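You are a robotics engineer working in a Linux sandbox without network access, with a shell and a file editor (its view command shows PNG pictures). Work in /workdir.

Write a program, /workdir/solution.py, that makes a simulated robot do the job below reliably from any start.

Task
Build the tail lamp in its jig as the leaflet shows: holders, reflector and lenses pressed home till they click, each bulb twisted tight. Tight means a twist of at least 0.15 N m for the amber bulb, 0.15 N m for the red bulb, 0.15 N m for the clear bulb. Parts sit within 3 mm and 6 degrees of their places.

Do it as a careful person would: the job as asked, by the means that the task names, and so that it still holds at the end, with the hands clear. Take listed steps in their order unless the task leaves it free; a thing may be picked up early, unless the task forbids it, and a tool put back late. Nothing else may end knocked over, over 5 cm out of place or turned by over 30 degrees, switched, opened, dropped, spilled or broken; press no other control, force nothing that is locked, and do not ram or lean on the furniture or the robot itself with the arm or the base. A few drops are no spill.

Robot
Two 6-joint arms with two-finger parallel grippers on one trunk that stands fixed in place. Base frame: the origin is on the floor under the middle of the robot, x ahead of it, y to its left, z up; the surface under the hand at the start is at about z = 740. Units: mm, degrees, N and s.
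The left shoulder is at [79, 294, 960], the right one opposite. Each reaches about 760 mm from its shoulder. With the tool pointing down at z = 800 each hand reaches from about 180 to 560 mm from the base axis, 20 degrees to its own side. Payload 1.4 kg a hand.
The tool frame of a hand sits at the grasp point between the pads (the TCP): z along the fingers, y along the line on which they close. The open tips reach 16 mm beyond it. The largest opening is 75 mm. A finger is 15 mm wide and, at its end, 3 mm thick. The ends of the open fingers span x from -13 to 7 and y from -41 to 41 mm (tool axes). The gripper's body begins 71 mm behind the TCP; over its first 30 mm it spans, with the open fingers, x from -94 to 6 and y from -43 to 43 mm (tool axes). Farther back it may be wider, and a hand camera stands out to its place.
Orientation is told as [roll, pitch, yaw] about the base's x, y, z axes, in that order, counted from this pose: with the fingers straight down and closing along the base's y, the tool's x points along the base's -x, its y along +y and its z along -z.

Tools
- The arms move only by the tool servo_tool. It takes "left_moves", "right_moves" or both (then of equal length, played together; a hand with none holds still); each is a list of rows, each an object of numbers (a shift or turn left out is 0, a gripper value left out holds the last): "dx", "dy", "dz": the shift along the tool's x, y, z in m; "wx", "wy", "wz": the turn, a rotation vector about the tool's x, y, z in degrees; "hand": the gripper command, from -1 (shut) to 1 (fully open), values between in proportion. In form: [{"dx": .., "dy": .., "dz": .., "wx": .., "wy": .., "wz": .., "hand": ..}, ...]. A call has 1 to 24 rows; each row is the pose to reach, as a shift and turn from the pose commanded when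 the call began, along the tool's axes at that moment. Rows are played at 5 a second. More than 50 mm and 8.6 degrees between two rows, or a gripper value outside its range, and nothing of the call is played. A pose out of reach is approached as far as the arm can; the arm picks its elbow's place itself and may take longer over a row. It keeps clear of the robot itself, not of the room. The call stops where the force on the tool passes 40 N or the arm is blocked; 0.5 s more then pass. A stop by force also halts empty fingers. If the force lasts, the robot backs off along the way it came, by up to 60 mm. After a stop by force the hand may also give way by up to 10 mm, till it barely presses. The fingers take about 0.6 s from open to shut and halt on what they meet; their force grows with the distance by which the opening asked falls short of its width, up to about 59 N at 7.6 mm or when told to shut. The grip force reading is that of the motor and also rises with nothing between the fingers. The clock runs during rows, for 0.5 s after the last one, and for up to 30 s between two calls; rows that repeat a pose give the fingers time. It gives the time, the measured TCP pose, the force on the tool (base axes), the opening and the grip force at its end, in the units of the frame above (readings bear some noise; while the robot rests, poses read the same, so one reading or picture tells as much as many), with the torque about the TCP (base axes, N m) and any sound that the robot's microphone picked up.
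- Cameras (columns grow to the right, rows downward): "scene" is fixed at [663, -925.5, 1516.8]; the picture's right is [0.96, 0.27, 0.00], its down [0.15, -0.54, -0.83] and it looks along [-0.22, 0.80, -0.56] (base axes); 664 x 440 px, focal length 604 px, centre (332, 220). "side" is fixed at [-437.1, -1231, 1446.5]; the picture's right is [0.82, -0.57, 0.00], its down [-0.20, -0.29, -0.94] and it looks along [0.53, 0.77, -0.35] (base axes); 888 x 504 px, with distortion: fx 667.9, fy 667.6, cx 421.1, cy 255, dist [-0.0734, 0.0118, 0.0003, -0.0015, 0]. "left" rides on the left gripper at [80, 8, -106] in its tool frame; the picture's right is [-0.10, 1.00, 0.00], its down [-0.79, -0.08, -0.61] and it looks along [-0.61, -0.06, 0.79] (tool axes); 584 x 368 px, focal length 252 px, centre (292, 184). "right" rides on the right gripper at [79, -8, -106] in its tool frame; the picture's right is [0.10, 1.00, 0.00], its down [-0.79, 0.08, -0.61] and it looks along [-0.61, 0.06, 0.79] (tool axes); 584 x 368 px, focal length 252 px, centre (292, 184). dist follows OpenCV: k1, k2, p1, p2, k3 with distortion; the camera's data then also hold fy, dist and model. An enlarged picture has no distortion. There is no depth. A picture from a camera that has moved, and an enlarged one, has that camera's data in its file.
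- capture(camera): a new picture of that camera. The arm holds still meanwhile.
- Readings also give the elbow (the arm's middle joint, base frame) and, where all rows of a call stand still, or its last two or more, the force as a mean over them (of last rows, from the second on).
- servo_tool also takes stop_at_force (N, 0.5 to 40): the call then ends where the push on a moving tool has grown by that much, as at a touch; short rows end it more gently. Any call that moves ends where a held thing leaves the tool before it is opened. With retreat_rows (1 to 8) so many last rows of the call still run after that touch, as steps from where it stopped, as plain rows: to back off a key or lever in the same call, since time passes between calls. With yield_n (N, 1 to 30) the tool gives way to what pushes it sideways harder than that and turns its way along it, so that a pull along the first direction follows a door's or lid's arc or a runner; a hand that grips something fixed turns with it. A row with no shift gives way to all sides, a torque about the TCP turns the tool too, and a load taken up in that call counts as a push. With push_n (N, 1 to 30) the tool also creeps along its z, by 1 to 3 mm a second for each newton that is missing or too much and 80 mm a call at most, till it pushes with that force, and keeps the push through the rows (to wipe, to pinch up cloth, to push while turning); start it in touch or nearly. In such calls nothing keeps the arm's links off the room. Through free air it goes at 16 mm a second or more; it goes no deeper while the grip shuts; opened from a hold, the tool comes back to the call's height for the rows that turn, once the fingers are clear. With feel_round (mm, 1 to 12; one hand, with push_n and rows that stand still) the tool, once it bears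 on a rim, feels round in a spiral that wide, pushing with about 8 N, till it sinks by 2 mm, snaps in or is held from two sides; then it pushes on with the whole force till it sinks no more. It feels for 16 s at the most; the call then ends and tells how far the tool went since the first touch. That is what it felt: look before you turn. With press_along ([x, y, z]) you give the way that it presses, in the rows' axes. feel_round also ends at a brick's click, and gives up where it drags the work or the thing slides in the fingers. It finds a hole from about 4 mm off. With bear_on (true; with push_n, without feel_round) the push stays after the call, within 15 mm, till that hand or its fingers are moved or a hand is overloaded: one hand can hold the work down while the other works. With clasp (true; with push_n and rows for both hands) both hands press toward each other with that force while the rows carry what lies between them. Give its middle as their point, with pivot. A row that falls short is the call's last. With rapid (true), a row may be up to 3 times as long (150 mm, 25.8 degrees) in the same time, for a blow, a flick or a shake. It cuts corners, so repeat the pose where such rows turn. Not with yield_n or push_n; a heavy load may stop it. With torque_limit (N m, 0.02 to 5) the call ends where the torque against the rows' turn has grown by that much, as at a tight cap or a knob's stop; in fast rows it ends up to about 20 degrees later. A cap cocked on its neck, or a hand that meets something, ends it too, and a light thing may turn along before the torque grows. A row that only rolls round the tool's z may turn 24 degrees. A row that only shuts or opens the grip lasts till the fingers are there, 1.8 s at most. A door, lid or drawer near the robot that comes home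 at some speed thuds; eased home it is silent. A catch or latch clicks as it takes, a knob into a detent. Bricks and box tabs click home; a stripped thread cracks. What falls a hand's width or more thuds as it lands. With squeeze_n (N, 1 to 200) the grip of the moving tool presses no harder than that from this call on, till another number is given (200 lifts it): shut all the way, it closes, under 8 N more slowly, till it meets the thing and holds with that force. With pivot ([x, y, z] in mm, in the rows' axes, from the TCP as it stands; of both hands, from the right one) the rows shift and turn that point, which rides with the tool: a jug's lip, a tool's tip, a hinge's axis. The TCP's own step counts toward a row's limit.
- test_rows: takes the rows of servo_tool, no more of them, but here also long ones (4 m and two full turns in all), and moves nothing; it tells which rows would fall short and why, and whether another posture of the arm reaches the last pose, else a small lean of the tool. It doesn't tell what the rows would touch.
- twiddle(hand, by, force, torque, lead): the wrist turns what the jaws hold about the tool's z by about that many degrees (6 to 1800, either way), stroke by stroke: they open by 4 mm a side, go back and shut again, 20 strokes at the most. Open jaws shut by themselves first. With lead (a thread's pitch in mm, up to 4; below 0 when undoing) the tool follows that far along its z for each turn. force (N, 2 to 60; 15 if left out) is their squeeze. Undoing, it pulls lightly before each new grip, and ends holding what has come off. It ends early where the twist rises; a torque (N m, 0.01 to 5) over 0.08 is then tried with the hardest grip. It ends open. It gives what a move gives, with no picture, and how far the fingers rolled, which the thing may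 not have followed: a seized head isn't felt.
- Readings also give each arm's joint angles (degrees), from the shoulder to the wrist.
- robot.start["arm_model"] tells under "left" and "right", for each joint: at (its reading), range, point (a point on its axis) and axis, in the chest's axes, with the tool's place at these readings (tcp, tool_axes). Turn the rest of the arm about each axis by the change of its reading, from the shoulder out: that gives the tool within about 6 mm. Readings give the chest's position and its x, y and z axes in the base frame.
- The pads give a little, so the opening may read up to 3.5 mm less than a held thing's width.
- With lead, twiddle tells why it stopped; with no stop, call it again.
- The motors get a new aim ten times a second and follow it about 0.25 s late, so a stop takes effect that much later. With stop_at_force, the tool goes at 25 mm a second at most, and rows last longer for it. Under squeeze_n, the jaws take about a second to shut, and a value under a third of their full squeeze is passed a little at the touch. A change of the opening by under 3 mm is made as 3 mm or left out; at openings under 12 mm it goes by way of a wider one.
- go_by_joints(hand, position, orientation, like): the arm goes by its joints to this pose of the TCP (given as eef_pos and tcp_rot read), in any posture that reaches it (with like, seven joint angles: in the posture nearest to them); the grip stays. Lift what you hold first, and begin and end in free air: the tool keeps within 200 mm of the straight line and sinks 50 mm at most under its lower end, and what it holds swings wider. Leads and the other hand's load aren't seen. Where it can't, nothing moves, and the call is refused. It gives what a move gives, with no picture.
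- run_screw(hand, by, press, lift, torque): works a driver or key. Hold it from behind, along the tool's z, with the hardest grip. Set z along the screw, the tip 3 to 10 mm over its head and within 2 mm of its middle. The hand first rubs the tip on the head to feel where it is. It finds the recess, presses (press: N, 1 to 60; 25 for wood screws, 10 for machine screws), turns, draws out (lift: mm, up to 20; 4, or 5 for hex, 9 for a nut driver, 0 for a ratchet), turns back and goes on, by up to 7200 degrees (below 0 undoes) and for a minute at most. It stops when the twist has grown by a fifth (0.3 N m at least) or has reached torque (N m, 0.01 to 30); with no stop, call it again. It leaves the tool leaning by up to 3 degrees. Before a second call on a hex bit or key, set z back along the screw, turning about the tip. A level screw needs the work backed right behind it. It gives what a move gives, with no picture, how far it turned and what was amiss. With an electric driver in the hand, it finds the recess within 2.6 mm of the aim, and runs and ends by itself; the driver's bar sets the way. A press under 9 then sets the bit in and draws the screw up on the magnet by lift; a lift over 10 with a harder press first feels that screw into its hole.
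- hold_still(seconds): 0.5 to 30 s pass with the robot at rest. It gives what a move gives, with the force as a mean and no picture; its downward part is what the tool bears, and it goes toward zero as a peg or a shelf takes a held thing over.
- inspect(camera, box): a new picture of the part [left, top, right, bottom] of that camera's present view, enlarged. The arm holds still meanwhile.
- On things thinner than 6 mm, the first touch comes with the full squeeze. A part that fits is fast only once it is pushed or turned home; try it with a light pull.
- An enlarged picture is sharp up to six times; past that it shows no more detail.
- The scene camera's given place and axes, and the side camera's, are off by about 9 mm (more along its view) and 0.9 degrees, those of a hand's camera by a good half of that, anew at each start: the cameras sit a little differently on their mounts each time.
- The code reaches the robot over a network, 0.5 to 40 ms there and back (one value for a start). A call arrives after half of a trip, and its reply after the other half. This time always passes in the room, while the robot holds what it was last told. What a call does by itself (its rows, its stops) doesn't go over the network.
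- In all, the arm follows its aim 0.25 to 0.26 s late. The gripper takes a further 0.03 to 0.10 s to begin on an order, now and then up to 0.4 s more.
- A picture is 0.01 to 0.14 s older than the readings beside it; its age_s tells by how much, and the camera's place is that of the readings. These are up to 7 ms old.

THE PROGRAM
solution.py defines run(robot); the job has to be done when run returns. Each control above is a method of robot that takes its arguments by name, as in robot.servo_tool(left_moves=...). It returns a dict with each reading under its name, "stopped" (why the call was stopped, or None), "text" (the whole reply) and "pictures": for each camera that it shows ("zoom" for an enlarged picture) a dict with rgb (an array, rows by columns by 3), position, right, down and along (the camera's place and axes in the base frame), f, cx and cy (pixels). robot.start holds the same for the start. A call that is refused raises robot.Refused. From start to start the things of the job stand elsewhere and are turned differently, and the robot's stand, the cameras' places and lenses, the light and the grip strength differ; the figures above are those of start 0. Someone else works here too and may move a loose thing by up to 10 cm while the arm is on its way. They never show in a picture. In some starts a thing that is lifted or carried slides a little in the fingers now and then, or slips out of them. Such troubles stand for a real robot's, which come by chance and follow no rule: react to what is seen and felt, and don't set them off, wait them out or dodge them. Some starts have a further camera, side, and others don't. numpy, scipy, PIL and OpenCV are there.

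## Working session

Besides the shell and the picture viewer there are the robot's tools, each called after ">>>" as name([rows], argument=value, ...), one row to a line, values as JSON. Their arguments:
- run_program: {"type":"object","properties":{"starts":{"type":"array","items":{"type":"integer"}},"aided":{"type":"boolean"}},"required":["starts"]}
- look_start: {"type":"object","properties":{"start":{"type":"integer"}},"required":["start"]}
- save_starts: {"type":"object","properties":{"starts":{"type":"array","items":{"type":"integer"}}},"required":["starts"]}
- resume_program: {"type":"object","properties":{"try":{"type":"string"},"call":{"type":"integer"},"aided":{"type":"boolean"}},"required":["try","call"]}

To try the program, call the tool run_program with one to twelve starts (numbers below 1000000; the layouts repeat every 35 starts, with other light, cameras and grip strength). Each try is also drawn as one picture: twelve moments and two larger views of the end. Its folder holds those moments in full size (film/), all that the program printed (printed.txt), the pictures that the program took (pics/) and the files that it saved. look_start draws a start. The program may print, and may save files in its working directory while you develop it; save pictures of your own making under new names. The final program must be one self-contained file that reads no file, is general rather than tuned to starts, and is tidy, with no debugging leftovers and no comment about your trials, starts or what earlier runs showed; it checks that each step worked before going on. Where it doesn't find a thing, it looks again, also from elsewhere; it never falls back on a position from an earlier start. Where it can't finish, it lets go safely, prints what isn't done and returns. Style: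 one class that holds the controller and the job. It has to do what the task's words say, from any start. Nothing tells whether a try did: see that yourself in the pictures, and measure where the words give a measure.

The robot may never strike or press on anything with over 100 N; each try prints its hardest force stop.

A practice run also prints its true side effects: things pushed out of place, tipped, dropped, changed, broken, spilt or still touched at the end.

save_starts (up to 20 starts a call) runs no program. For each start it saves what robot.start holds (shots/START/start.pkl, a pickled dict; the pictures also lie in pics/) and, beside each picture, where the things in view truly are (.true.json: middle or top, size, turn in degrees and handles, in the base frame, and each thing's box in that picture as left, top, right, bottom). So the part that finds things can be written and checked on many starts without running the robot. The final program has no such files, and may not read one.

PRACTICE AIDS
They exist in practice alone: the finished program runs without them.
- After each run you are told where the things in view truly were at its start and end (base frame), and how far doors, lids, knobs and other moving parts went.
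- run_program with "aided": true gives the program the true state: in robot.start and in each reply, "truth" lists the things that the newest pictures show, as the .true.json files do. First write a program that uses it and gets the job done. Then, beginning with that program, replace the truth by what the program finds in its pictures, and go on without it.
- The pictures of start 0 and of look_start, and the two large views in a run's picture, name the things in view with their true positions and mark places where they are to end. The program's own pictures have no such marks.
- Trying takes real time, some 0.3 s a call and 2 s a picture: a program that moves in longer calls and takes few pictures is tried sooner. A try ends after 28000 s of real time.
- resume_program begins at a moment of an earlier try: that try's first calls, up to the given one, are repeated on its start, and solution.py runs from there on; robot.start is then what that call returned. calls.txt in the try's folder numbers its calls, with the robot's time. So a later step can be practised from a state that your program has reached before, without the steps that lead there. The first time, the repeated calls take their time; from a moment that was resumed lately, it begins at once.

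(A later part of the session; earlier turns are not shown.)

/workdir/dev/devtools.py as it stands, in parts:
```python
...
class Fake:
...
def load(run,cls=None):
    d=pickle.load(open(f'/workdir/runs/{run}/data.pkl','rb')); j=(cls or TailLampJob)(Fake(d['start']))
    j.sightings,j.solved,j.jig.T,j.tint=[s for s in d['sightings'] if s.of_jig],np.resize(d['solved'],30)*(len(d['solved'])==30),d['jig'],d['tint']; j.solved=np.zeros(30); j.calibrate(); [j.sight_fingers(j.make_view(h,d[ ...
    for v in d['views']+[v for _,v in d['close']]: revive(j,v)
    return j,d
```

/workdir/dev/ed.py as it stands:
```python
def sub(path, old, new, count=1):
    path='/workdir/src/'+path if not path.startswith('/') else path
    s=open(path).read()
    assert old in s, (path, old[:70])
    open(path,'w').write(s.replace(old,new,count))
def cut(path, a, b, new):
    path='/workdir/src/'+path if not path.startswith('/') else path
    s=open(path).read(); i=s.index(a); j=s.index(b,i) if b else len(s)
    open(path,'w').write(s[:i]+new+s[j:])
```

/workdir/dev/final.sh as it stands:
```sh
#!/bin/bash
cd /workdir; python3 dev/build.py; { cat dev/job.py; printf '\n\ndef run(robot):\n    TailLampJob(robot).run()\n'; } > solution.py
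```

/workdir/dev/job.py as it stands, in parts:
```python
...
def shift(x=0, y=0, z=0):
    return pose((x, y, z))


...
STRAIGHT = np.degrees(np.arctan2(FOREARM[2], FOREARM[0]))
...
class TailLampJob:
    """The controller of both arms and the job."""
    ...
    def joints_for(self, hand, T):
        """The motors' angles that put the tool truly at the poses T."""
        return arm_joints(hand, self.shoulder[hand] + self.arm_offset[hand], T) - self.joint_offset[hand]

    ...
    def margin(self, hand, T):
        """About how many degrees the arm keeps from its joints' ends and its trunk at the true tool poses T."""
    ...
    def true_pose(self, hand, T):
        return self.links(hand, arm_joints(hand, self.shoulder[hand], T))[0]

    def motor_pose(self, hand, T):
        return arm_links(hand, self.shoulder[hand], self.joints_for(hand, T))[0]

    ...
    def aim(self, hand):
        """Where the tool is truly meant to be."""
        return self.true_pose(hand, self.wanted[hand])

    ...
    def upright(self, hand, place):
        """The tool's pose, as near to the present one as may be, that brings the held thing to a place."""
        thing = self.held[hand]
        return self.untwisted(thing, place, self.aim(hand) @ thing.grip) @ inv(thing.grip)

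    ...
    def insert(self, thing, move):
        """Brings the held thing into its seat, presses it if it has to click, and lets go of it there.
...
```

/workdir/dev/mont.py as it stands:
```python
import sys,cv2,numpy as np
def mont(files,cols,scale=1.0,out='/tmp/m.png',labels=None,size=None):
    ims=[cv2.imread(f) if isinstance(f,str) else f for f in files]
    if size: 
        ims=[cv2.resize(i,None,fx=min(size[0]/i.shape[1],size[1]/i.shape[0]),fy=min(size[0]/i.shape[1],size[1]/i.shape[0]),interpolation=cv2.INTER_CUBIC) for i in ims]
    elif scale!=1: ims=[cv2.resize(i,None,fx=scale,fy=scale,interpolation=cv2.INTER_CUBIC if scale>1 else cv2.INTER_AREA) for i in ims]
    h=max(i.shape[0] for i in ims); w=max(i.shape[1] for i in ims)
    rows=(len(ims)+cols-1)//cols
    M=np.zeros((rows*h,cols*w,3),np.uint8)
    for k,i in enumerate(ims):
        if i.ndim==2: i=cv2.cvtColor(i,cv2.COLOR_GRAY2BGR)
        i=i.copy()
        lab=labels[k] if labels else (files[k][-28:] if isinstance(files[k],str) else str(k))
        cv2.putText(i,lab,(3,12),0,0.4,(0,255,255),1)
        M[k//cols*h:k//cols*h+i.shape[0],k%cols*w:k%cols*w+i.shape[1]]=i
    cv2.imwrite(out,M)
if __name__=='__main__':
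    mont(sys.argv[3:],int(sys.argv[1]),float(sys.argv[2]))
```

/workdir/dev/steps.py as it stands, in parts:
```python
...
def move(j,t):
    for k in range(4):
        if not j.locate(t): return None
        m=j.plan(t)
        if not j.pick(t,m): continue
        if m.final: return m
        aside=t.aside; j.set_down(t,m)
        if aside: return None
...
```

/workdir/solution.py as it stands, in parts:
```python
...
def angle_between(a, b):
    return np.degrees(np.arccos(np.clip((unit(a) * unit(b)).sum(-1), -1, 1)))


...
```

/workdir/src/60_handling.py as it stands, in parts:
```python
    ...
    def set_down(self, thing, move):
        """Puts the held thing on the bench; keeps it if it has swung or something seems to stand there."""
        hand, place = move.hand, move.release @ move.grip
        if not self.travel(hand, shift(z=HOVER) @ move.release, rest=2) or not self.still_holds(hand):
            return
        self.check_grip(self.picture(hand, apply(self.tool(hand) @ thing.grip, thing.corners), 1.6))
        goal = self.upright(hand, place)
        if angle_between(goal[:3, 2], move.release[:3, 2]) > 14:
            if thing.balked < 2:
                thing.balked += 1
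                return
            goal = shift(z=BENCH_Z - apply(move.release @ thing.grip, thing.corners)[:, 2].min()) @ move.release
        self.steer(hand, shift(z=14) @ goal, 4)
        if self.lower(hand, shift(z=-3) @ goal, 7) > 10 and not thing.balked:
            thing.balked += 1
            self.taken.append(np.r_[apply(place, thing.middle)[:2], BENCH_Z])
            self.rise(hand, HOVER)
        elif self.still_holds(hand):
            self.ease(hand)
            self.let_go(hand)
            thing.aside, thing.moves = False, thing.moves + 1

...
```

```bash
cd /workdir; cat > /tmp/t1.py <<'EOF'
import sys; sys.path.insert(0,'/workdir/dev')
from devtools import *
R='/workdir/runs/074_start3027'
st=pickle.load(open(R+'/st/232.pkl','rb'))
j=TailLampJob(Fake(st['start'])); j.__dict__.update({k:v for k,v in st.items() if k!='start'})
c=pickle.load(open(R+'/cases/0278g.pkl','rb'))
j.wanted=c['wanted']
h='right'; A=j.aim(h); print(A.round(2)); print('q',j.joints_for(h,A),'margin',j.margin(h,A), 'STRAIGHT',STRAIGHT, j.shoulder[h])
t=j.things['yellow holder']; t.__dict__.update(c['things']['yellow holder']); j.held[h]=t
print((A@t.grip).round(2))
for dz in (0,-20,-46,-60):
    T=shift(z=dz)@A; print(dz,j.joints_for(h,T),j.margin(h,T))
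place=shift(*(A@t.grip)[:2,3],740)
g=j.upright(h,place); print(g.round(2)); print(j.joints_for(h,g), j.margin(h,g), j.true_pose(h,j.motor_pose(h,g)).round(2))
EOF
python3 /tmp/t1.py
```

```text
Traceback (most recent call last):
  File "/tmp/t1.py", line 4, in <module>
    st=pickle.load(open(R+'/st/232.pkl','rb'))
                   ~~~~^^^^^^^^^^^^^^^^^^^^^^
FileNotFoundError: [Errno 2] No such file or directory: '/workdir/runs/074_start3027/st/232.pkl'
```

```bash
cd /workdir; ls runs/074_start3027/st; f=$(ls runs/074_start3027/st | sort -n | sed -n 4p); sed -i "s#/st/232.pkl#/st/$f#" /tmp/t1.py; python3 /tmp/t1.py
```

```text
138.pkl
185.pkl
235.pkl
287.pkl
331.pkl
376.pkl
421.pkl
492.pkl
544.pkl
596.pkl
64.pkl
649.pkl
707.pkl
[[ -1.   -0.   -0.1 364.7]
 [ -0.    1.    0.   41.2]
 [  0.1   0.   -1.  838.1]
 [  0.    0.    0.    1. ]]
q [44.3 55.3 54.8 68.1 84.6 46. ] margin 19.92325362998865 STRAIGHT 13.76078511179124 [  60.  -300.   959.9]
[[ -0.7  -0.7  -0.  363.8]
 [  0.7  -0.7  -0.2  46.3]
 [  0.1  -0.2   1.  799.7]
 [  0.    0.    0.    1. ]]
0 [44.3 55.3 54.8 68.1 84.6 46. ] 19.92325362998865
-20 [44.3 56.3 57.4 64.4 84.6 46. ] 23.607823355558367
-46 [44.3 58.2 60.  60.  84.6 46. ] 27.995061097698667
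-60 [44.3 59.4 61.  57.8 84.6 46. ] 30.18659472075909
[[ -1.   -0.   -0.1 365.7]
 [  0.    1.   -0.2  49. ]
 [  0.1  -0.2  -1.  778.6]
 [  0.    0.    0.    1. ]]
[47.  83.5 14.  89.8 90.9 49.7] -9.951794521964786 [[ -1.   -0.   -0.1 365.7]
 [  0.    1.   -0.2  48.9]
 [  0.1  -0.2  -1.  778.6]
 [  0.    0.    0.    1. ]]
```

```bash
cd /workdir; ls runs | sed 's/_.*//' | uniq -c | tail -22 | tr '\n' ' '; echo; for f in runs/0{5[5-9],6,7}*/log.txt; do grep -H "passed its limit" $f | cut -c1-130; done; echo; for f in runs/0{5[5-9],6,7}*/log.txt; do grep -HE " [lr](1[6-9]|2[0-4]) stop1[02] " $f | cut -c1-150; done | tail -60; ls runs/0{5[5-9],6,7}*/log.txt | wc -l
```

```text
      3 053       8 054       1 055       9 056       1 057       1 058       1 059       1 060       1 061       1 062       1 063       9 064       1 065       1 066       9 067       9 068       6 069       6 070       8 071       1 072       4 073       4 074 
runs/056_start2117/log.txt:  #95 t136 r24  at[ 554.9 -191.1  782.8] F[ 2.3 -0.2 -0.2] M0.03 w23.5 g54 stops so far: 1, the hardest
runs/056_start2117/log.txt:  #773 t1005 r24  at[ 594.4 -372.1  845.6] F[ 0.4 -0.2  0. ] M0.05 w74.6 g0 stops so far: 2, the hardes
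runs/056_start2117/log.txt:  #775 t1011 r24  at[ 600.6 -371.6  920. ] F[ 2.5  0.3 -0.3] M-0.01 w74.6 g0 stops so far: 3, the harde
runs/056_start2117/log.txt:  #777 t1013 r24  at[ 602.7 -371.3  923.3] F[2.7 0.1 0.4] M0.01 w74.6 g0 stops so far: 4, the hardest a
runs/056_start2117/log.txt:  #779 t1016 r24  at[ 597.8 -402.3  874.2] F[ 3.6 -0.9 -0.3] M-0.01 w74.6 g0 stops so far: 5, the harde
runs/056_start2117/log.txt:  #782 t1026 r24  at[ 587.9 -464.1  854.2] F[ 1.7 -0.5  0.4] M0.03 w74.6 g0 stops so far: 6, the hardes
runs/056_start2117/log.txt:  #785 t1034 r24  at[ 593.6 -470.1  883.3] F[ 1.9 -0.1  0.3] M0.03 w74.6 g0 stops so far: 7, the hardes
runs/056_start2117/log.txt:  #787 t1038 r24  at[ 591.2 -469.2  875.7] F[ 2.2 -0.6  0.9] M-0.03 w74.6 g0 stops so far: 8, the harde
runs/056_start2117/log.txt:  #789 t1041 r24  at[ 593.3 -469.9  920.4] F[ 2.1 -1.2  1. ] M-0.02 w74.6 g0 stops so far: 9, the harde
runs/056_start2117/log.txt:  #791 t1046 r24  at[ 597.1 -471.   929.7] F[ 1.9 -0.3  0.6] M0.0 w74.6 g0 stops so far: 10, the hardes
runs/056_start2117/log.txt:  #795 t1050 r24  at[ 576.3 -465.1  876.3] F[ 3.1 -1.8  0.1] M0.02 w74.6 g0 stops so far: 11, the harde
runs/056_start2117/log.txt:  #799 t1058 r24  at[ 574.4 -434.7  884.1] F[ 2.7 -1.1  0.5] M-0.04 w74.6 g0 stops so far: 12, the hard
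runs/056_start2117/log.txt:  #801 t1063 r24  at[ 579.3 -435.6  924. ] F[0.1 0.  0.7] M-0.05 w74.6 g0 stops so far: 13, the hardest
runs/056_start2117/log.txt:  #803 t1065 r24  at[ 584.1 -430.4  887.3] F[ 0.6 -1.1  0.5] M0.0 w74.6 g0 stops so far: 14, the hardes
runs/056_start2117/log.txt:  #805 t1069 r24  at[ 583.1 -431.2  917. ] F[ 3.6 -0.5  0.3] M0.02 w74.6 g0 stops so far: 15, the harde
runs/056_start2117/log.txt:  #807 t1072 r24  at[ 586.4 -432.2  923.6] F[ 0.6 -0.1  0. ] M0.02 w74.6 g0 stops so far: 16, the harde
runs/056_start2117/log.txt:  #809 t1074 r24  at[ 582.5 -433.6  884. ] F[ 2.  -1.8  0.2] M-0.06 w74.6 g0 stops so far: 17, the hard
runs/056_start2117/log.txt:  #812 t1081 r24  at[ 589.2 -441.7  883.4] F[ 2.  -0.3  0.7] M0.02 w74.6 g0 stops so far: 18, the harde
runs/056_start2117/log.txt:  #815 t1090 r24  at[ 589.7 -442.4  872.9] F[ 0.5 -0.9  0.7] M0.01 w74.6 g0 stops so far: 19, the harde
runs/056_start2117/log.txt:  #934 t1242 r24  at[ 595.7 -342.9  848.3] F[-11.1  -0.1  -3.2] M0.05 w74.8 g0 stops so far: 20, the ha
runs/056_start2117/log.txt:  #936 t1245 r24  at[ 598.1 -343.5  913.2] F[1.5 0.4 0.3] M-0.02 w74.8 g0 stops so far: 21, the hardest
runs/056_start2117/log.txt:  #938 t1248 r24  at[ 600.8 -344.1  918.9] F[-2.1  0.3 -2.6] M-0.01 w74.8 g0 stops so far: 22, the hard
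runs/056_start2117/log.txt:  #940 t1251 r24  at[ 600.  -381.9  876. ] F[ 1.1 -0.9  0.1] M0.0 w74.8 g0 stops so far: 23, the hardes
runs/056_start2117/log.txt:  #943 t1261 r24  at[ 591.  -460.7  873.4] F[ 3.1 -0.6  0.8] M-0.01 w74.8 g0 stops so far: 24, the hard
runs/056_start2117/log.txt:  #946 t1271 r24  at[ 582.7 -483.3  849.6] F[ 1.5 -0.3  0.5] M0.02 w74.8 g0 stops so far: 25, the harde
runs/056_start2117/log.txt:  #948 t1273 r24  at[ 591.1 -484.4  861.3] F[-0.6 -0.3 -0.2] M0.02 w74.8 g0 stops so far: 26, the harde
runs/056_start2117/log.txt:  #950 t1279 r24  at[ 589.5 -484.1  923.7] F[ 3.1 -0.2  0.2] M-0.02 w74.8 g0 stops so far: 27, the hard
runs/056_start2117/log.txt:  #952 t1284 r24  at[ 593.9 -486.3  937.2] F[-0.2 -0.2  0. ] M0.0 w74.8 g0 stops so far: 28, the hardes
runs/056_start2117/log.txt:  #956 t1288 r24  at[ 572.5 -475.5  884.9] F[-0.7  0.3  1.2] M-0.03 w74.8 g0 stops so far: 29, the hard
runs/056_start2117/log.txt:  #966 t1293 r24  at[ 571.  -475.3  914.3] F[ 1.  -1.  -0.3] M0.0 w74.8 g0 stops so far: 30, the hardes
runs/056_start2117/log.txt:  #970 t1302 r24  at[ 579.  -446.1  871.7] F[-12.7   6.2  -3.5] M0.0 w74.8 g0 stops so far: 31, the har
runs/056_start2117/log.txt:  #972 t1304 r24  at[ 575.1 -444.7  867.8] F[-5.   2.  -2.8] M-0.04 w74.8 g0 stops so far: 32, the hard
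runs/056_start2117/log.txt:  #975 t1316 r24  at[ 594.9 -454.7  828.4] F[-4.4  1.3 -1.9] M-0.04 w74.8 g0 stops so far: 33, the hard
runs/056_start2117/log.txt:  #978 t1325 r24  at[ 598.2 -458.3  865.8] F[-4.1  1.5 -2.5] M-0.01 w74.8 g0 stops so far: 34, the hard
runs/056_start2117/log.txt:  #980 t1328 r24  at[ 595.2 -457.4  871.4] F[ 3.1 -0.9 -0.3] M-0.01 w74.8 g0 stops so far: 35, the hard
runs/056_start2117/log.txt:  #983 t1336 r24  at[ 603.6 -461.1  883.5] F[ 2.1 -0.6  0.1] M-0.02 w74.8 g0 stops so far: 36, the hard
runs/056_start2117/log.txt:  #988 t1348 r21  at[ 603.5 -463.8  874.6] F[ 2.6 -0.4 -1. ] M0.05 w74.8 g0 stops so far: 37, the harde
runs/056_start2117/log.txt:  #1106 t1500 r24  at[ 585.  -381.4  826.8] F[ 1.1  0.9 -0.3] M0.01 w74.6 g0 stops so far: 38, the hard
runs/056_start2117/log.txt:  #1108 t1506 r24  at[ 600.7 -381.4  919.5] F[3.  0.3 0.9] M0.02 w74.6 g0 stops so far: 39, the hardest
runs/056_start2117/log.txt:  #1110 t1509 r24  at[ 605.  -381.   922.6] F[-3.1 -0.6 -2.2] M0.02 w74.6 g0 stops so far: 40, the hard
runs/056_start2117/log.txt:  #1112 t1514 r24  at[ 588.4 -445.5  838.3] F[2.5 0.3 0.2] M0.03 w74.6 g0 stops so far: 41, the hardest
runs/056_start2117/log.txt:  #1115 t1523 r24  at[ 590.7 -467.1  867.7] F[-5.7  1.7 -1.8] M0.03 w74.6 g0 stops so far: 42, the hard
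runs/056_start2117/log.txt:  #1118 t1532 r24  at[ 591.4 -472.7  869.1] F[-8.3  3.  -3.9] M0.01 w74.6 g0 stops so far: 43, the hard
runs/056_start2117/log.txt:  #1120 t1535 r24  at[ 589.7 -472.   867.8] F[ 3.2 -1.1  0.7] M0.03 w74.6 g0 stops so far: 44, the hard
runs/056_start2117/log.txt:  #1123 t1542 r24  at[ 584.2 -472.9  885.2] F[ 2.5 -0.6  0.9] M-0.01 w74.6 g0 stops so far: 45, the har
runs/056_start2117/log.txt:  #1126 t1552 r24  at[ 580.  -472.5  869.3] F[-1.3  1.5 -1.1] M-0.04 w74.6 g0 stops so far: 46, the har
runs/056_start2117/log.txt:  #1130 t1556 r24  at[ 580.1 -472.5  858.2] F[-3.8  1.5 -2.6] M0.01 w74.6 g0 stops so far: 47, the hard
runs/056_start2117/log.txt:  #1132 t1560 r24  at[ 587.  -474.3  919.4] F[ 2.3 -0.7  0. ] M0.01 w74.6 g0 stops so far: 48, the hard
runs/056_start2117/log.txt:  #1137 t1571 r24  at[ 579.5 -435.6  876.2] F[ 3.  -1.7 -0.5] M0.03 w74.6 g0 stops so far: 49, the hard
runs/056_start2117/log.txt:  #1139 t1575 r24  at[ 581.2 -436.2  869.3] F[ 1.6 -0.2 -0.7] M0.03 w74.6 g0 stops so far: 50, the hard
runs/056_start2117/log.txt:  #1141 t1580 r24  at[ 589.8 -437.6  934.3] F[ 1.2 -1.2  0.8] M0.02 w74.6 g0 stops so far: 51, the hard
runs/056_start2117/log.txt:  #1143 t1586 r24  at[ 594.4 -437.5  918.1] F[-3.   1.6 -0.8] M0.03 w74.6 g0 stops so far: 52, the hard
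runs/056_start2117/log.txt:  #1145 t1588 r24  at[ 588.4 -436.3  858.2] F[ 1.4 -1.2  0.1] M-0.01 w74.6 g0 stops so far: 53, the har
runs/056_start2117/log.txt:  #1148 t1596 r24  at[ 589.4 -442.6  879.3] F[ 2.8 -0.3  0.9] M-0.01 w74.6 g0 stops so far: 54, the har
runs/056_start2117/log.txt:  #1151 t1605 r24  at[ 592.7 -444.3  871.8] F[ 1.   0.6 -0.7] M0.05 w74.6 g0 stops so far: 55, the hard
runs/056_start2117/log.txt:  #1215 t1697 r24  at[ 577.9 -341.9  820.3] F[ 2.9  0.4 -0.2] M-0.01 w75.0 g0 stops so far: 56, the har
runs/056_start2117/log.txt:  #1218 t1704 r24  at[ 593.2 -341.5  923.1] F[ 2.7 -0.4 -0.5] M-0.03 w75.0 g0 stops so far: 57, the har
runs/056_start2117/log.txt:  #1220 t1708 r24  at[ 594.1 -341.2  929.5] F[ 0.5 -0.1 -0.2] M0.0 w75.0 g0 stops so far: 58, the harde
runs/056_start2117/log.txt:  #1222 t1710 r24  at[ 593.6 -357.8  883.8] F[ 2.1 -1.2  0.9] M0.0 w75.0 g0 stops so far: 59, the harde
runs/056_start2117/log.txt:  #1224 t1714 r24  at[ 594.6 -358.3  911.7] F[-5.   0.7 -3.3] M0.0 w75.0 g0 stops so far: 60, the harde
runs/056_start2117/log.txt:  #1227 t1721 r20  at[ 591.4 -381.4  891. ] F[-11.7   1.1  -5.1] M0.03 w75.0 g0 stops so far: 61, the h
runs/056_start2117/log.txt:  #1229 t1723 r24  at[ 589.6 -380.8  878.3] F[-4.9  0.2 -3.9] M0.0 w75.0 g0 stops so far: 62, the harde
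runs/056_start2117/log.txt:  #1231 t1727 r24  at[ 592.7 -381.2  923.8] F[ 1.5  0.3 -0.9] M0.01 w75.0 g0 stops so far: 63, the hard
runs/056_start2117/log.txt:  #1233 t1732 r24  at[ 591.5 -380.8  932.7] F[ 3.3 -0.9 -0.2] M-0.01 w75.0 g0 stops so far: 64, the har
runs/056_start2117/log.txt:  #1245 t1736 r24  at[ 579.3 -379.9  868.5] F[1.6 0.3 0.5] M-0.01 w75.0 g0 stops so far: 65, the hardes
runs/056_start2117/log.txt:  #1247 t1742 r24  at[ 583.5 -380.6  918.3] F[ 1.  -0.9  0.5] M0.0 w75.0 g0 stops so far: 66, the harde
runs/056_start2117/log.txt:  #1249 t1745 r24  at[ 582.5 -381.2  923.9] F[ 3.1 -0.6  0.1] M0.0 w75.0 g0 stops so far: 67, the harde
runs/056_start2117/log.txt:  #1251 t1747 r24  at[ 586.2 -381.9  884.1] F[2.  0.1 0.4] M0.01 w75.0 g0 stops so far: 68, the hardest
runs/056_start2117/log.txt:  #1253 t1749 r24  at[ 587.3 -382.4  906.7] F[ 2.5 -0.1  0.2] M0.0 w75.0 g0 stops so far: 69, the harde
runs/056_start2117/log.txt:  #1255 t1753 r24  at[ 580.8 -381.1  920.7] F[ 2.  -0.5 -0.1] M-0.01 w75.0 g0 stops so far: 70, the har
runs/056_start2117/log.txt:  #1260 t1761 r24  at[ 596.2 -372.9  832.1] F[-2.7  0.6 -3.4] M-0.02 w75.0 g0 stops so far: 71, the har
runs/056_start2117/log.txt:  #1263 t1770 r24  at[ 614.1 -380.2  876.8] F[ 0.3 -0.6  0.7] M0.03 w75.0 g0 stops so far: 72, the hard
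runs/056_start2117/log.txt:  #1265 t1774 r24  at[ 614.5 -380.4  922.9] F[ 1.9 -0.7 -0.1] M0.01 w75.0 g0 stops so far: 73, the hard
runs/056_start2117/log.txt:  #1386 t1943 r24  at[ 575.4 -340.   822.8] F[2.9 0.5 0.4] M-0.02 w74.6 g0 stops so far: 74, the hardes
runs/056_start2117/log.txt:  #1388 t1949 r24  at[ 590.5 -340.4  916.5] F[0.6 0.2 0.6] M-0.01 w74.6 g0 stops so far: 75, the hardes
runs/056_start2117/log.txt:  #1390 t1952 r24  at[ 596.7 -340.1  920.7] F[ 1.9 -0.5  0.4] M-0.01 w74.6 g0 stops so far: 76, the har
runs/056_start2117/log.txt:  #1395 t1960 r24  at[ 572.3 -382.9  834.6] F[-6.2  0.4 -3.4] M-0.02 w74.6 g0 stops so far: 77, the har
runs/056_start2117/log.txt:  #1398 t1967 r24  at[ 583.3 -388.6  894.7] F[-15.6   2.   -6.5] M0.0 w74.6 g0 stops so far: 78, the ha
runs/056_start2117/log.txt:  #1403 t1970 r24  at[ 581.9 -388.9  909.3] F[1.3 0.3 0.6] M0.01 w74.6 g0 stops so far: 79, the hardest
runs/056_start2117/log.txt:  #1405 t1972 r24  at[ 583.6 -398.5  869.8] F[-4.4  0.2 -3.6] M0.02 w74.6 g0 stops so far: 80, the hard
runs/056_start2117/log.txt:  #1408 t1980 r23  at[ 598.7 -415.8  891.9] F[-0.7  0.7  0.4] M0.03 w74.6 g0 stops so far: 81, the hard
runs/056_start2117/log.txt:  #1410 t1983 r24  at[ 595.4 -415.5  907.6] F[-3.5 -0.2 -2.5] M0.02 w74.6 g0 stops so far: 82, the hard
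runs/056_start2117/log.txt:  #1414 t1988 r24  at[ 577.8 -405.9  855.3] F[1.  0.  0.7] M-0.03 w74.6 g0 stops so far: 83, the hardes
runs/056_start2117/log.txt:  #1416 t1990 r24  at[ 583.4 -406.3  900.4] F[-13.    1.8  -6.6] M0.0 w74.6 g0 stops so far: 84, the ha
runs/056_start2117/log.txt:  #1418 t1995 r24  at[ 584.1 -406.3  929.7] F[1.7 0.4 1.5] M-0.02 w74.6 g0 stops so far: 85, the hardes
runs/056_start2117/log.txt:  #1420 t1997 r24  at[ 581.6 -399.6  881.6] F[1.5 0.8 0.6] M-0.01 w74.6 g0 stops so far: 86, the hardes
runs/056_start2117/log.txt:  #1422 t2000 r24  at[ 578.  -399.6  908.2] F[3.  0.3 0.1] M-0.04 w74.6 g0 stops so far: 87, the hardes
runs/056_start2117/log.txt:  #1424 t2004 r24  at[ 578.2 -398.3  925. ] F[ 2.3 -0.5 -0.5] M0.0 w74.6 g0 stops so far: 88, the harde
runs/056_start2117/log.txt:  #1426 t2006 r24  at[ 581.2 -390.8  879.8] F[-4.   0.9 -2.3] M0.01 w74.6 g0 stops so far: 89, the hard
runs/056_start2117/log.txt:  #1428 t2012 r24  at[ 580.8 -391.1  927.2] F[ 2.7 -0.1  1.1] M0.02 w74.6 g0 stops so far: 90, the hard
runs/056_start2117/log.txt:  #1430 t2014 r24  at[ 580.4 -391.7  920.6] F[2.7 0.2 0.3] M-0.04 w74.6 g0 stops so far: 91, the hardes
runs/071_start1018/log.txt:  #438 t606 l24  at[691.5 227.2 813.7] F[ 1.7 -0.8  0. ] M-0.05 w55.7 g15 stops so far: 1, the hardest 
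runs/071_start1018/log.txt:  #665 t896 r16  at[486.2  19.6 912.7] F[ 2.2  1.8 -2.6] M0.02 w55.2 g49 stops so far: 2, the hardest a
runs/071_start1018/log.txt:  #835 t1118 r16  at[486.7  20.5 915.2] F[ 2.1  1.6 -2.2] M0.01 w55.2 g49 stops so far: 3, the hardest 
runs/071_start1018/log.txt:  #1007 t1340 r16  at[486.   19.6 917.2] F[ 1.2  1.5 -1.6] M-0.01 w55.2 g50 stops so far: 4, the hardes
runs/072_start1018/log.txt:  #667 t898 r24  at[490.4  24.6 936.4] F[-0.9 -0.5 -2.3] M0.0 w55.2 g49 stops so far: 2, the hardest at
runs/072_start1018/log.txt:  #842 t1123 r14  at[488.   20.6 918.3] F[ 1.8  1.9 -2.7] M-0.03 w55.2 g48 stops so far: 3, the hardest
runs/074_start3027/log.txt:  #283 t392 r24  at[399.4  80.6 775.1] F[1.6 1.7 0.1] M-0.04 w36.7 g0 stops so far: 1, the hardest at 4

runs/056_start2109/log.txt:  #578 t763 l17 stop12 at[446.8  13.3 883.1] F[-0.2  0.9 -0.2] M0.04 w55.1 g50 head pan, tilt: [-5.7, 62.8]
runs/056_start2114/log.txt:  #467 t642 l24 stop12 at[500.8  12.1 882. ] F[-1.3 -0.1 -0.8] M0.0 w55.1 g53 
runs/056_start2114/log.txt:  #469 t649 l24 stop12 at[501.2  10.9 869.9] F[0.4 0.4 0.7] M-0.03 w55.1 g54 
runs/064_start2121/log.txt:  #557 t774 l23 stop12 at[612.1 160.4 813.1] F[ 3.5 -1.3 -1. ] M-0.01 w67.0 g0 
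runs/064_start2123/log.txt:  #622 t842 r24 stop12 at[548.8 -42.  878.7] F[ 2.6 -0.1  0.4] M-0.02 w55.1 g53 
runs/064_start2123/log.txt:  #627 t852 r24 stop12 at[554.7 -40.4 874.6] F[ 1.3  0.6 -0.4] M0.0 w55.1 g54 
runs/064_start2124/log.txt:  #560 t770 l24 stop12 at[572.7 104.7 883.1] F[ 1.7 -1.  -2.4] M-0.01 w55.1 g52 
runs/064_start2124/log.txt:  #562 t774 l22 stop12 at[550.5 108.7 881.4] F[ 2.5 -0.8 -1.8] M0.0 w55.1 g52 left hand out of reach, approached as far as 
runs/067_start2132/log.txt:  #551 t756 r24 stop12 at[548.3  23.4 856.9] F[3.  1.1 0. ] M0.0 w55.4 g45 
runs/068_start2116/log.txt:  #575 t830 l16 stop12 at[557.2 108.  882.3] F[ 0.5 -0.2  0. ] M0.02 w55.2 g52 
runs/068_start2116/log.txt:  #577 t837 l18 stop12 at[555.5 108.2 885. ] F[ 0.5  0.1 -1.7] M-0.02 w55.2 g52 
runs/068_start3013/log.txt:  #497 t709 l19 stop12 at[505.7  22.9 823.2] F[ 1.2 -0.7  0. ] M0.03 w55.1 g49 
runs/068_start3013/log.txt:  #533 t766 l19 stop12 at[498.9 -36.9 818.9] F[-2.3  1.6 -0.5] M0.0 w55.3 g49 
runs/068_start3014/log.txt:  #557 t761 l17 stop12 at[498.8 -25.3 882.4] F[-0.4  0.3 -1.5] M0.01 w55.0 g45 
runs/068_start3014/log.txt:  #558 t767 l24 stop12 at[500.5 -28.  820.4] F[-2.8  1.8 -1.7] M0.0 w55.0 g46 
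runs/071_start3020/log.txt:  #508 t714 l16 stop12 at[395.4 -91.2 822.8] F[0.2 0.  0.2] M-0.01 w55.0 g52 
runs/072_start1018/log.txt:  #1099 t1462 l20 stop12 at[499.1 -34.7 874. ] F[-8.3  5.5 -3. ] M0.03 w55.2 g49 stops so far: 3, the hardest at 40 N
runs/072_start1018/log.txt:  #1101 t1469 l24 stop12 at[507.  -41.8 869.5] F[ 2.8 -2.  -0.6] M0.03 w55.2 g49 stops so far: 3, the hardest at 40 N
runs/072_start1018/log.txt:  #1144 t1530 l24 stop12 at[500.  -33.3 881.7] F[ 1.8 -1.7  1.4] M0.0 w55.2 g49 stops so far: 3, the hardest at 40 N
runs/073_start3024/log.txt:  #647 t857 l18 stop12 at[502.9  10.  819.9] F[ 0.5 -0.2  0.9] M-0.01 w55.0 g53 
runs/074_start3024/log.txt:  #615 t808 l20 stop12 at[499.7  11.2 821. ] F[-1.3  0.7  1.7] M0.01 w55.0 g52 
runs/074_start3026/log.txt:  #827 t1159 l16 stop12 at[539.3 115.8 881.6] F[ 3.1 -0.8  0. ] M0.01 w55.0 g53 
runs/074_start3027/log.txt:  #279 t386 r24 stop12 at[402.5  81.2 778.6] F[-23.8 -25.8   9.5] M0.04 w24.0 g54 stopped in row 21 (right hand): FORCE
61
```

```bash
cd /workdir; grep -E "^ *#5(5[6-9]|6[0-9]|7[0-9]) |lineup.*#5[5-7][0-9]$|^= .*#5[5-7][0-9] " runs/064_start2124/log.txt | cut -c1-140; grep -lE "stop1[02] .*out of reach" runs/0[4-7]*/log.txt | wc -l;  ls runs/0[4-7]*/log.txt | wc -l
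```

```text
= pick clear lens -> True #554 t756
  #556 t761 l24  at[549.5 110.6 882.7] F[-2.3  0.  -0.6] M0.0 w55.6 g15 
  #557 t763 l7  at[549.6 108.8 882. ] F[-0.5  0.1  0.1] M-0.01 w55.6 g15 
  #558 t764 l1 sque50.0 at[547.8 108.1 879.4] F[ 1.5 -0.4 -0.1] M-0.03 w55.1 g52 
 lineup clear lens est[-3.6 -0.4 68.2] tilt3 err[ 0.4  0.6 -1. ] ttilt1 #559
  #560 t770 l24 stop12 at[572.7 104.7 883.1] F[ 1.7 -1.  -2.4] M-0.01 w55.1 g52 
  #561 t771 l5 stop12 at[572.6 105.1 882.2] F[ 2.7 -0.3 -0.1] M-0.02 w55.1 g52 
  #562 t774 l22 stop12 at[550.5 108.7 881.4] F[ 2.5 -0.8 -1.8] M0.0 w55.1 g52 left hand out of reach, approached as far as the arm can: row 
  #563 t779 l13 stop12 at[536.9 111.4 824. ] F[-4.3 -0.2 -0.9] M0.03 w55.1 g52 
  #564 t780 l3 stop12 at[546.6 108.9 824.1] F[-3.8  1.2 -1.1] M0.01 w55.1 g51 
  #565 t781 l2 stop12 at[552.2 106.2 821.8] F[-2.3  1.4  0. ] M-0.01 w55.1 g52 
 lineup clear lens est[ 2.6 -2.5 11.4] tilt1 err[-1.4  0.5 -0.8] ttilt1 #566
  #567 t783 l7 stop12 at[548.4 108.9 819.1] F[ 3.1 -1.6 -1.1] M0.02 w55.1 g52 
  #568 t785 l4 stop10 at[547.4 109.5 811.2] F[-0.7  0.5  1.9] M0.01 w55.1 g52 stopped in row 4 (left hand): FORCE
  #569 t786 l3 stop10 at[547.8 109.6 811. ] F[-3.4  0.3 -0.1] M0.02 w55.1 g52 stopped in row 3 (left hand): FORCE
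  #570 t787 l2  at[547.  110.4 807.5] F[ 1.1  0.9 15.3] M-0.03 w55.1 g52 
  #571 t788 l2  at[546.6 110.2 806.1] F[-2.2  1.6 18.6] M0.01 w55.1 g52 
  #572 t789 l2  at[544.9 111.6 803.3] F[ 1.6 -0.6 25. ] M-0.06 w55.1 g52 heard: snap
  #573 t790 l2  at[547.9 110.2 808.9] F[-2.6  1.8  3.3] M0.0 w55.1 g52 
  #574 t791 l1 sque200 at[547.6 110.  807.8] F[-1.5  0.   1. ] M0.04 w63.2 g0 
  #575 t792 l2  at[551.7 110.3 849.7] F[ 0.8 -0.4 -0.6] M0.02 w63.2 g0 
= insert clear lens -> True #575 t792
  #577 t798 l24  at[496.4 168.4 875.4] F[ 1.9 -1.8  0.3] M0.0 w75.1 g0 
= sight_seated housing -> [ 0.8  1.3  0.2  0.7 -0.3 -0.1] #578 t798
= check_housing  -> True #578 t798
= install clear lens -> True #578 t798
10
107
```

```bash
cd /workdir; grep -HE "stop1[02] .*out of reach" runs/0[4-7]*/log.txt | sed 's/runs.//;s/.log.txt://' | cut -c1-105 | awk '{c[$1]++; if(c[$1]<=3)print}'
```

```text
040_start28  #616 t1020 r24 stop12 at[542.3 -38.  880.7] F[ 1.7 -0.4 -0.9] M-0.03 w55.0 g45 right hand ou
053_start121  #549 t745 l17 stop12 at[534.7 113.  880.6] F[ 4.1 -1.4  0.1] M-0.04 w55.0 g53 left hand out
053_start121  #550 t747 l24 stop12 at[552.9 107.  886.5] F[-2.8  0.7 -0.7] M-0.03 w55.0 g54 left hand out
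053_start156  #588 t808 l22 stop12 at[548.  112.  880.5] F[ 4.2 -1.5 -0.7] M-0.02 w55.1 g54 left hand out
053_start156  #591 t816 l23 stop12 at[549.8 109.3 882.2] F[ 0.3 -0.1 -1.8] M0.03 w55.1 g54 left hand out 
053_start156  #600 t841 l24 stop12 at[539.3 114.1 882.5] F[ 2.4 -0.7  0.7] M0.01 w55.1 g54 left hand out 
054_start2103  #502 t688 l14 stop12 at[495.5  26.  886.5] F[ 1.2 -0.6 -1.3] M0.01 w55.0 g51 left hand out
056_start2117  #634 t843 r3 stop12 at[331.3  -7.  827.8] F[ 0.8 -0.3  1.2] M0.02 w67.1 g0 right hand out 
056_start2117  #635 t844 r3 stop12 at[331.6  -6.6 828. ] F[-0.3  0.6  2. ] M0.01 w67.1 g0 right hand out 
064_start2124  #562 t774 l22 stop12 at[550.5 108.7 881.4] F[ 2.5 -0.8 -1.8] M0.0 w55.1 g52 left hand out 
067_start2129  #342 t469 l8 stop10 at[ 325.4 -174.3  789.4] F[-0.9  1.7  0.8] M-0.03 w35.8 g0 left hand o
067_start2129  #343 t470 l7 stop10 at[ 325.4 -174.3  789.4] F[0.  1.6 1.3] M-0.01 w35.8 g0 left hand out 
067_start2130  #343 t480 l7 stop12 at[308.6 104.8 796.4] F[1.6 0.2 0.3] M-0.01 w23.8 g46 left hand out of
067_start2130  #344 t481 l3 stop12 at[310.2 104.9 796.2] F[0.2 0.8 0.9] M-0.02 w23.8 g46 left hand out of
068_start2116  #578 t840 l14 stop12 at[541.5 112.7 880.2] F[ 3.  -0.5 -0.6] M0.0 w55.2 g52 left hand out 
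071_start3023  #565 t762 l3 stop12 at[552.1 129.4 880.9] F[ 2.5 -1.  -0.2] M-0.02 w55.2 g50 left hand out
```

```bash
cd /workdir/dev; python3 - <<'EOF'
from ed import *
sub('60_handling.py','''        if angle_between(goal[:3, 2], move.release[:3, 2]) > 14:
            if thing.balked < 2:''','''        if angle_between(goal[:3, 2], move.release[:3, 2]) > 14 or self.margin(hand, goal) < -6:
            if thing.balked < 2:''')
sub('60_handling.py','''"""Puts the held thing on the bench; keeps it if it has swung or something seems to stand there."""''','''"""Puts the held thing on the bench; keeps it if it has swung too far or something seems to stand there."""''')
EOF
cd ..; dev/final.sh; cp solution.py dev/cand_075.py; sed -n '1,18p' solution.py; awk 'length>120' solution.py; python3 -m pyflakes solution.py 2>&1 | head
```

```text
"""Builds the tail lamp in its jig: housing, holders, bulbs, reflector, lenses.

Each arm first calibrates itself by looking at the jig.  Parts are found by colour and outline
with the hand cameras, carried with grasps that a small planner picks (by way of the bench where
one grasp will not do), and every step is checked by sound, feel and sight.
Units are mm, degrees and N.  Poses are 4 x 4 matrices in the robot's base frame.
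"""
from itertools import chain, islice, tee
from types import SimpleNamespace as Record

import cv2
import numpy as np
from scipy.spatial import ConvexHull
from scipy.spatial.transform import Rotation

inv, norm = np.linalg.inv, np.linalg.norm


python3.13: No module named pyflakes
```

>>> run_program(starts=[1020,1021,1022,1023,1024,1025], aided=false)

```text
start 1020: the program ran to its end; ended at 625 s after 472 calls; force stops 0; side effects: none; picture: runs/075_start1020/film.png
truly, at the start (base frame, mm): tail lamp housing middle [314.0, 63.0, 752.0], turned -87.0 degrees; green bulb holder middle [592.0, -225.0, 755.0], turned 106.0 degrees; blue bulb holder middle [255.0, -108.0, 755.0], turned -152.0 degrees; yellow bulb holder middle [603.0, 6.0, 755.0], turned -58.0 degrees; amber bulb middle [433.0, 128.0, 759.0], turned 50.0 degrees; red bulb middle [226.0, 57.0, 751.0], turned 92.0 degrees; clear bulb middle [369.0, -335.0, 751.0], turned -164.0 degrees; red reflector middle [595.0, -57.0, 747.0], turned 2.0 degrees; amber lens middle [479.0, 263.0, 768.0], turned 53.0 degrees; red lens middle [581.0, 146.0, 768.0], turned 147.0 degrees; clear lens middle [313.0, 236.0, 768.0], turned -64.0 degrees; bulb board middle [352.0, -245.0, 751.0], turned -109.0 degrees
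truly, at the end (base frame, mm): tail lamp housing middle [449.0, 50.0, 760.0], turned -90.0 degrees; green bulb holder middle [449.0, 136.0, 769.0], turned 109.0 degrees; blue bulb holder middle [449.0, 74.0, 769.0], turned 116.0 degrees; yellow bulb holder middle [449.0, 12.0, 769.0], turned -108.0 degrees; amber bulb middle [449.0, 136.0, 792.0], turned 36.0 degrees; red bulb middle [449.0, 74.0, 792.0], turned 127.0 degrees; clear bulb middle [449.0, 12.0, 792.0], turned 64.0 degrees; red reflector middle [449.0, -44.0, 773.0], turned 90.0 degrees; amber lens middle [449.0, 136.0, 795.0], turned -90.0 degrees; red lens middle [449.0, 74.0, 795.0], turned 90.0 degrees; clear lens middle [449.0, 12.0, 795.0], turned -90.0 degrees; bulb board middle [352.0, -245.0, 751.0], turned -110.0 degrees; orange lead middle [277.0, -505.0, 743.0]; white lead middle [365.0, -505.0, 743.0]; green lead middle [453.0, -505.0, 743.0]; orange plug middle [256.0, -603.0, 747.0], turned -180.0 degrees
The tail lamp is built.

start 1021: the program ran to its end; ended at 728 s after 536 calls; force stops 0; side effects: none; picture: runs/075_start1021/film.png
truly, at the start (base frame, mm): tail lamp housing middle [330.0, 51.0, 752.0], turned -89.0 degrees; green bulb holder middle [398.0, -140.0, 755.0], turned -158.0 degrees; blue bulb holder middle [316.0, -395.0, 755.0], turned 147.0 degrees; yellow bulb holder middle [555.0, -402.0, 755.0], turned -57.0 degrees; amber bulb middle [426.0, -165.0, 751.0], turned 5.0 degrees; red bulb middle [556.0, -191.0, 751.0], turned 142.0 degrees; clear bulb middle [498.0, -58.0, 759.0], turned 25.0 degrees; red reflector middle [395.0, -437.0, 747.0], turned -168.0 degrees; amber lens middle [568.0, 204.0, 768.0], turned 108.0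 degrees; red lens middle [385.0, 381.0, 768.0], turned -75.0 degrees; clear lens middle [397.0, 245.0, 768.0], turned 29.0 degrees; bulb board middle [449.0, -275.0, 751.0], turned -90.0 degrees; tail lamp leaflet middle [745.0, -51.0, 873.0], turned -85.0 degrees; orange lead middle [327.0, -555.0, 743.0]; white lead middle [415.0, -555.0, 743.0]
truly, at the end (base frame, mm): tail lamp housing middle [498.0, 0.0, 760.0], turned -90.0 degrees; green bulb holder middle [498.0, 86.0, 769.0], turned -161.0 degrees; blue bulb holder middle [498.0, 24.0, 769.0], turned 129.0 degrees; yellow bulb holder middle [498.0, -38.0, 770.0], turned -19.0 degrees; amber bulb middle [498.0, 86.0, 792.0], turned -76.0 degrees; red bulb middle [498.0, 24.0, 792.0], turned -120.0 degrees; clear bulb middle [499.0, -39.0, 793.0], turned -63.0 degrees; red reflector middle [498.0, -94.0, 773.0], turned -90.0 degrees; amber lens middle [498.0, 86.0, 795.0], turned 90.0 degrees; red lens middle [498.0, 24.0, 795.0], turned 180.0 degrees; clear lens middle [498.0, -38.0, 795.0], turned -90.0 degrees; bulb board middle [448.0, -275.0, 751.0], turned -89.0 degrees; orange lead middle [327.0, -555.0, 743.0]; white lead middle [415.0, -555.0, 743.0]; orange plug middle [306.0, -653.0, 747.0], turned -180.0 degrees; green lead middle [503.0, -555.0, 743.0]
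The tail lamp is built.

start 1022: the program ran to its end; ended at 827 s after 631 calls; force stops 0; side effects: none; picture: runs/075_start1022/film.png
truly, at the start (base frame, mm): tail lamp housing middle [324.0, 76.0, 752.0], turned -81.0 degrees; green bulb holder middle [505.0, -62.0, 763.0], turned -93.0 degrees; blue bulb holder middle [608.0, -83.0, 755.0], turned 143.0 degrees; yellow bulb holder middle [415.0, 35.0, 755.0], turned -38.0 degrees; amber bulb middle [288.0, -302.0, 751.0], turned 175.0 degrees; red bulb middle [307.0, -408.0, 751.0], turned -19.0 degrees; clear bulb middle [361.0, -153.0, 751.0], turned 138.0 degrees; red reflector middle [602.0, -202.0, 747.0], turned 29.0 degrees; amber lens middle [605.0, 95.0, 768.0], turned -90.0 degrees; red lens middle [567.0, 228.0, 768.0], turned -155.0 degrees; clear lens middle [416.0, 258.0, 768.0], turned -29.0 degrees; bulb board middle [459.0, -285.0, 751.0], turned -93.0 degrees
truly, at the end (base frame, mm): tail lamp housing middle [500.0, -1.0, 760.0], turned -90.0 degrees; green bulb holder middle [500.0, 85.0, 769.0], turned 173.0 degrees; blue bulb holder middle [500.0, 23.0, 769.0], turned 84.0 degrees; yellow bulb holder middle [499.0, -39.0, 769.0], turned 153.0 degrees; amber bulb middle [500.0, 85.0, 792.0], turned 69.0 degrees; red bulb middle [500.0, 23.0, 792.0], turned -11.0 degrees; clear bulb middle [500.0, -39.0, 792.0], turned 103.0 degrees; red reflector middle [499.0, -95.0, 773.0], turned 91.0 degrees; amber lens middle [500.0, 85.0, 795.0], turned -180.0 degrees; red lens middle [500.0, 23.0, 795.0], turned 90.0 degrees; clear lens middle [499.0, -39.0, 795.0], turned -90.0 degrees; bulb board middle [459.0, -285.0, 751.0], turned -93.0 degrees;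 orange lead middle [327.0, -555.0, 743.0]; white lead middle [415.0, -555.0, 743.0]; orange plug middle [306.0, -653.0, 747.0], turned -180.0 degrees; green lead middle [503.0, -555.0, 743.0]
The housing slipped out of the left hand.
The tail lamp is built.

start 1023: the program ran to its end; ended at 1016 s after 749 calls; force stops 0; side effects: none; picture: runs/075_start1023/film.png
truly, at the start (base frame, mm): tail lamp housing middle [308.0, -39.0, 752.0], turned -86.0 degrees; green bulb holder middle [428.0, -106.0, 755.0], turned -32.0 degrees; blue bulb holder middle [545.0, -14.0, 763.0], turned 93.0 degrees; yellow bulb holder middle [440.0, -464.0, 755.0], turned 12.0 degrees; amber bulb middle [583.0, -216.0, 751.0], turned 113.0 degrees; red bulb middle [430.0, -286.0, 761.0], turned -10.0 degrees; clear bulb middle [455.0, -234.0, 751.0], turned -81.0 degrees; red reflector middle [313.0, -244.0, 747.0], turned 22.0 degrees; amber lens middle [459.0, 341.0, 768.0], turned -79.0 degrees; red lens middle [387.0, 138.0, 768.0], turned 150.0 degrees; clear lens middle [616.0, 319.0, 768.0], turned -140.0 degrees; bulb board middle [449.0, -325.0, 751.0], turned -90.0 degrees; tail lamp leaflet middle [722.0, 40.0, 873.0], turned -82.0 degrees
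truly, at the end (base frame, mm): tail lamp housing middle [500.0, -49.0, 760.0], turned -90.0 degrees; green bulb holder middle [500.0, 37.0, 769.0], turned 158.0 degrees; blue bulb holder middle [500.0, -25.0, 769.0], turned -129.0 degrees; yellow bulb holder middle [500.0, -87.0, 769.0], turned -142.0 degrees; amber bulb middle [500.0, 37.0, 792.0], turned 64.0 degrees; red bulb middle [500.0, -25.0, 792.0], turned -176.0 degrees; clear bulb middle [500.0, -87.0, 792.0], turned 66.0 degrees; red reflector middle [500.0, -143.0, 773.0], turned -90.0 degrees; amber lens middle [500.0, 37.0, 795.0], turned 90.0 degrees; red lens middle [500.0, -25.0, 795.0], turned -90.0 degrees; clear lens middle [500.0, -87.0, 795.0], turned 90.0 degrees; bulb board middle [449.0, -325.0, 751.0], turned -90.0 degrees; orange lead middle [327.0, -605.0, 743.0]; white lead middle [415.0, -605.0, 743.0]; green lead middle [503.0, -605.0, 743.0]
The amber lens slipped out of the left hand.
The red lens slipped out of the right hand.
The tail lamp is built.

start 1024: the program ran to its end; ended at 674 s after 509 calls; force stops 0; side effects: none; picture: runs/075_start1024/film.png
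truly, at the start (base frame, mm): tail lamp housing middle [314.0, 110.0, 752.0], turned -92.0 degrees; green bulb holder middle [298.0, -117.0, 755.0], turned 45.0 degrees; blue bulb holder middle [544.0, 11.0, 755.0], turned -150.0 degrees; yellow bulb holder middle [480.0, -109.0, 755.0], turned -134.0 degrees; amber bulb middle [475.0, -198.0, 754.0], turned 123.0 degrees; red bulb middle [441.0, -5.0, 759.0], turned -138.0 degrees; clear bulb middle [325.0, -409.0, 751.0], turned -21.0 degrees; red reflector middle [572.0, -78.0, 747.0], turned -77.0 degrees; amber lens middle [562.0, 163.0, 768.0], turned -89.0 degrees; red lens middle [528.0, 276.0, 768.0], turned 109.0 degrees; clear lens middle [281.0, 342.0, 768.0], turned -137.0 degrees; bulb board middle [391.0, -257.0, 751.0], turned -109.0 degrees; tail lamp leaflet middle [722.0, 117.0, 873.0], turned -87.0 degrees; orange lead middle [277.0, -505.0, 743.0]; white lead middle [365.0, -505.0, 743.0]
truly, at the end (base frame, mm): tail lamp housing middle [450.0, 51.0, 760.0], turned -90.0 degrees; green bulb holder middle [450.0, 136.0, 769.0], turned -92.0 degrees; blue bulb holder middle [450.0, 75.0, 769.0], turned 134.0 degrees; yellow bulb holder middle [450.0, 13.0, 769.0], turned 104.0 degrees; amber bulb middle [450.0, 136.0, 793.0], turned 19.0 degrees; red bulb middle [450.0, 74.0, 792.0], turned 83.0 degrees; clear bulb middle [449.0, 13.0, 793.0], turned -50.0 degrees; red reflector middle [450.0, -43.0, 773.0], turned -90.0 degrees; amber lens middle [450.0, 137.0, 795.0], turned 90.0 degrees; red lens middle [450.0, 75.0, 795.0], turned 90.0 degrees; clear lens middle [450.0, 13.0, 795.0], turned -180.0 degrees; bulb board middle [391.0, -257.0, 751.0], turned -109.0 degrees; orange lead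 middle [277.0, -505.0, 743.0]; white lead middle [365.0, -505.0, 743.0]; green lead middle [453.0, -505.0, 743.0]; orange plug middle [256.0, -603.0, 747.0], turned -180.0 degrees
The housing slipped out of the left hand.
The tail lamp is built.

start 1025: the program ran to its end; ended at 916 s after 665 calls; force stops 0; side effects: none; picture: runs/075_start1025/film.png
truly, at the start (base frame, mm): tail lamp housing middle [251.0, 72.0, 752.0], turned -75.0 degrees; green bulb holder middle [511.0, -114.0, 755.0], turned 170.0 degrees; blue bulb holder middle [405.0, -35.0, 763.0], turned 148.0 degrees; yellow bulb holder middle [244.0, -153.0, 755.0], turned 36.0 degrees; amber bulb middle [470.0, -195.0, 751.0], turned 25.0 degrees; red bulb middle [415.0, -128.0, 759.0], turned 23.0 degrees; clear bulb middle [224.0, -356.0, 751.0], turned 56.0 degrees; red reflector middle [502.0, -51.0, 747.0], turned 118.0 degrees; amber lens middle [312.0, 286.0, 768.0], turned 112.0 degrees; red lens middle [567.0, 134.0, 768.0], turned 26.0 degrees; clear lens middle [470.0, 315.0, 768.0], turned -16.0 degrees; bulb board middle [349.0, -325.0, 751.0], turned -90.0 degrees; tail lamp leaflet middle [690.0, -140.0, 873.0], turned -97.0 degrees
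truly, at the end (base frame, mm): tail lamp housing middle [400.0, -49.0, 760.0], turned -90.0 degrees; green bulb holder middle [399.0, 36.0, 770.0], turned -175.0 degrees; blue bulb holder middle [400.0, -25.0, 769.0], turned -2.0 degrees; yellow bulb holder middle [400.0, -87.0, 769.0], turned -105.0 degrees; amber bulb middle [399.0, 36.0, 793.0], turned -13.0 degrees; red bulb middle [400.0, -25.0, 792.0], turned 56.0 degrees; clear bulb middle [400.0, -87.0, 792.0], turned 83.0 degrees; red reflector middle [400.0, -143.0, 773.0], turned 90.0 degrees; amber lens middle [399.0, 37.0, 795.0], turned 90.0 degrees; red lens middle [400.0, -25.0, 795.0], turned 0.0 degrees; clear lens middle [400.0, -87.0, 795.0], turned -90.0 degrees; bulb board middle [349.0, -325.0, 751.0], turned -90.0 degrees; orange lead middle [227.0, -605.0, 743.0]; white lead middle [316.0, -605.0, 743.0]; green lead middle [404.0, -605.0, 743.0]; purple lead middle [491.0, -605.0, 743.0]
The clear lens slipped out of the left hand.
The tail lamp is built.
```

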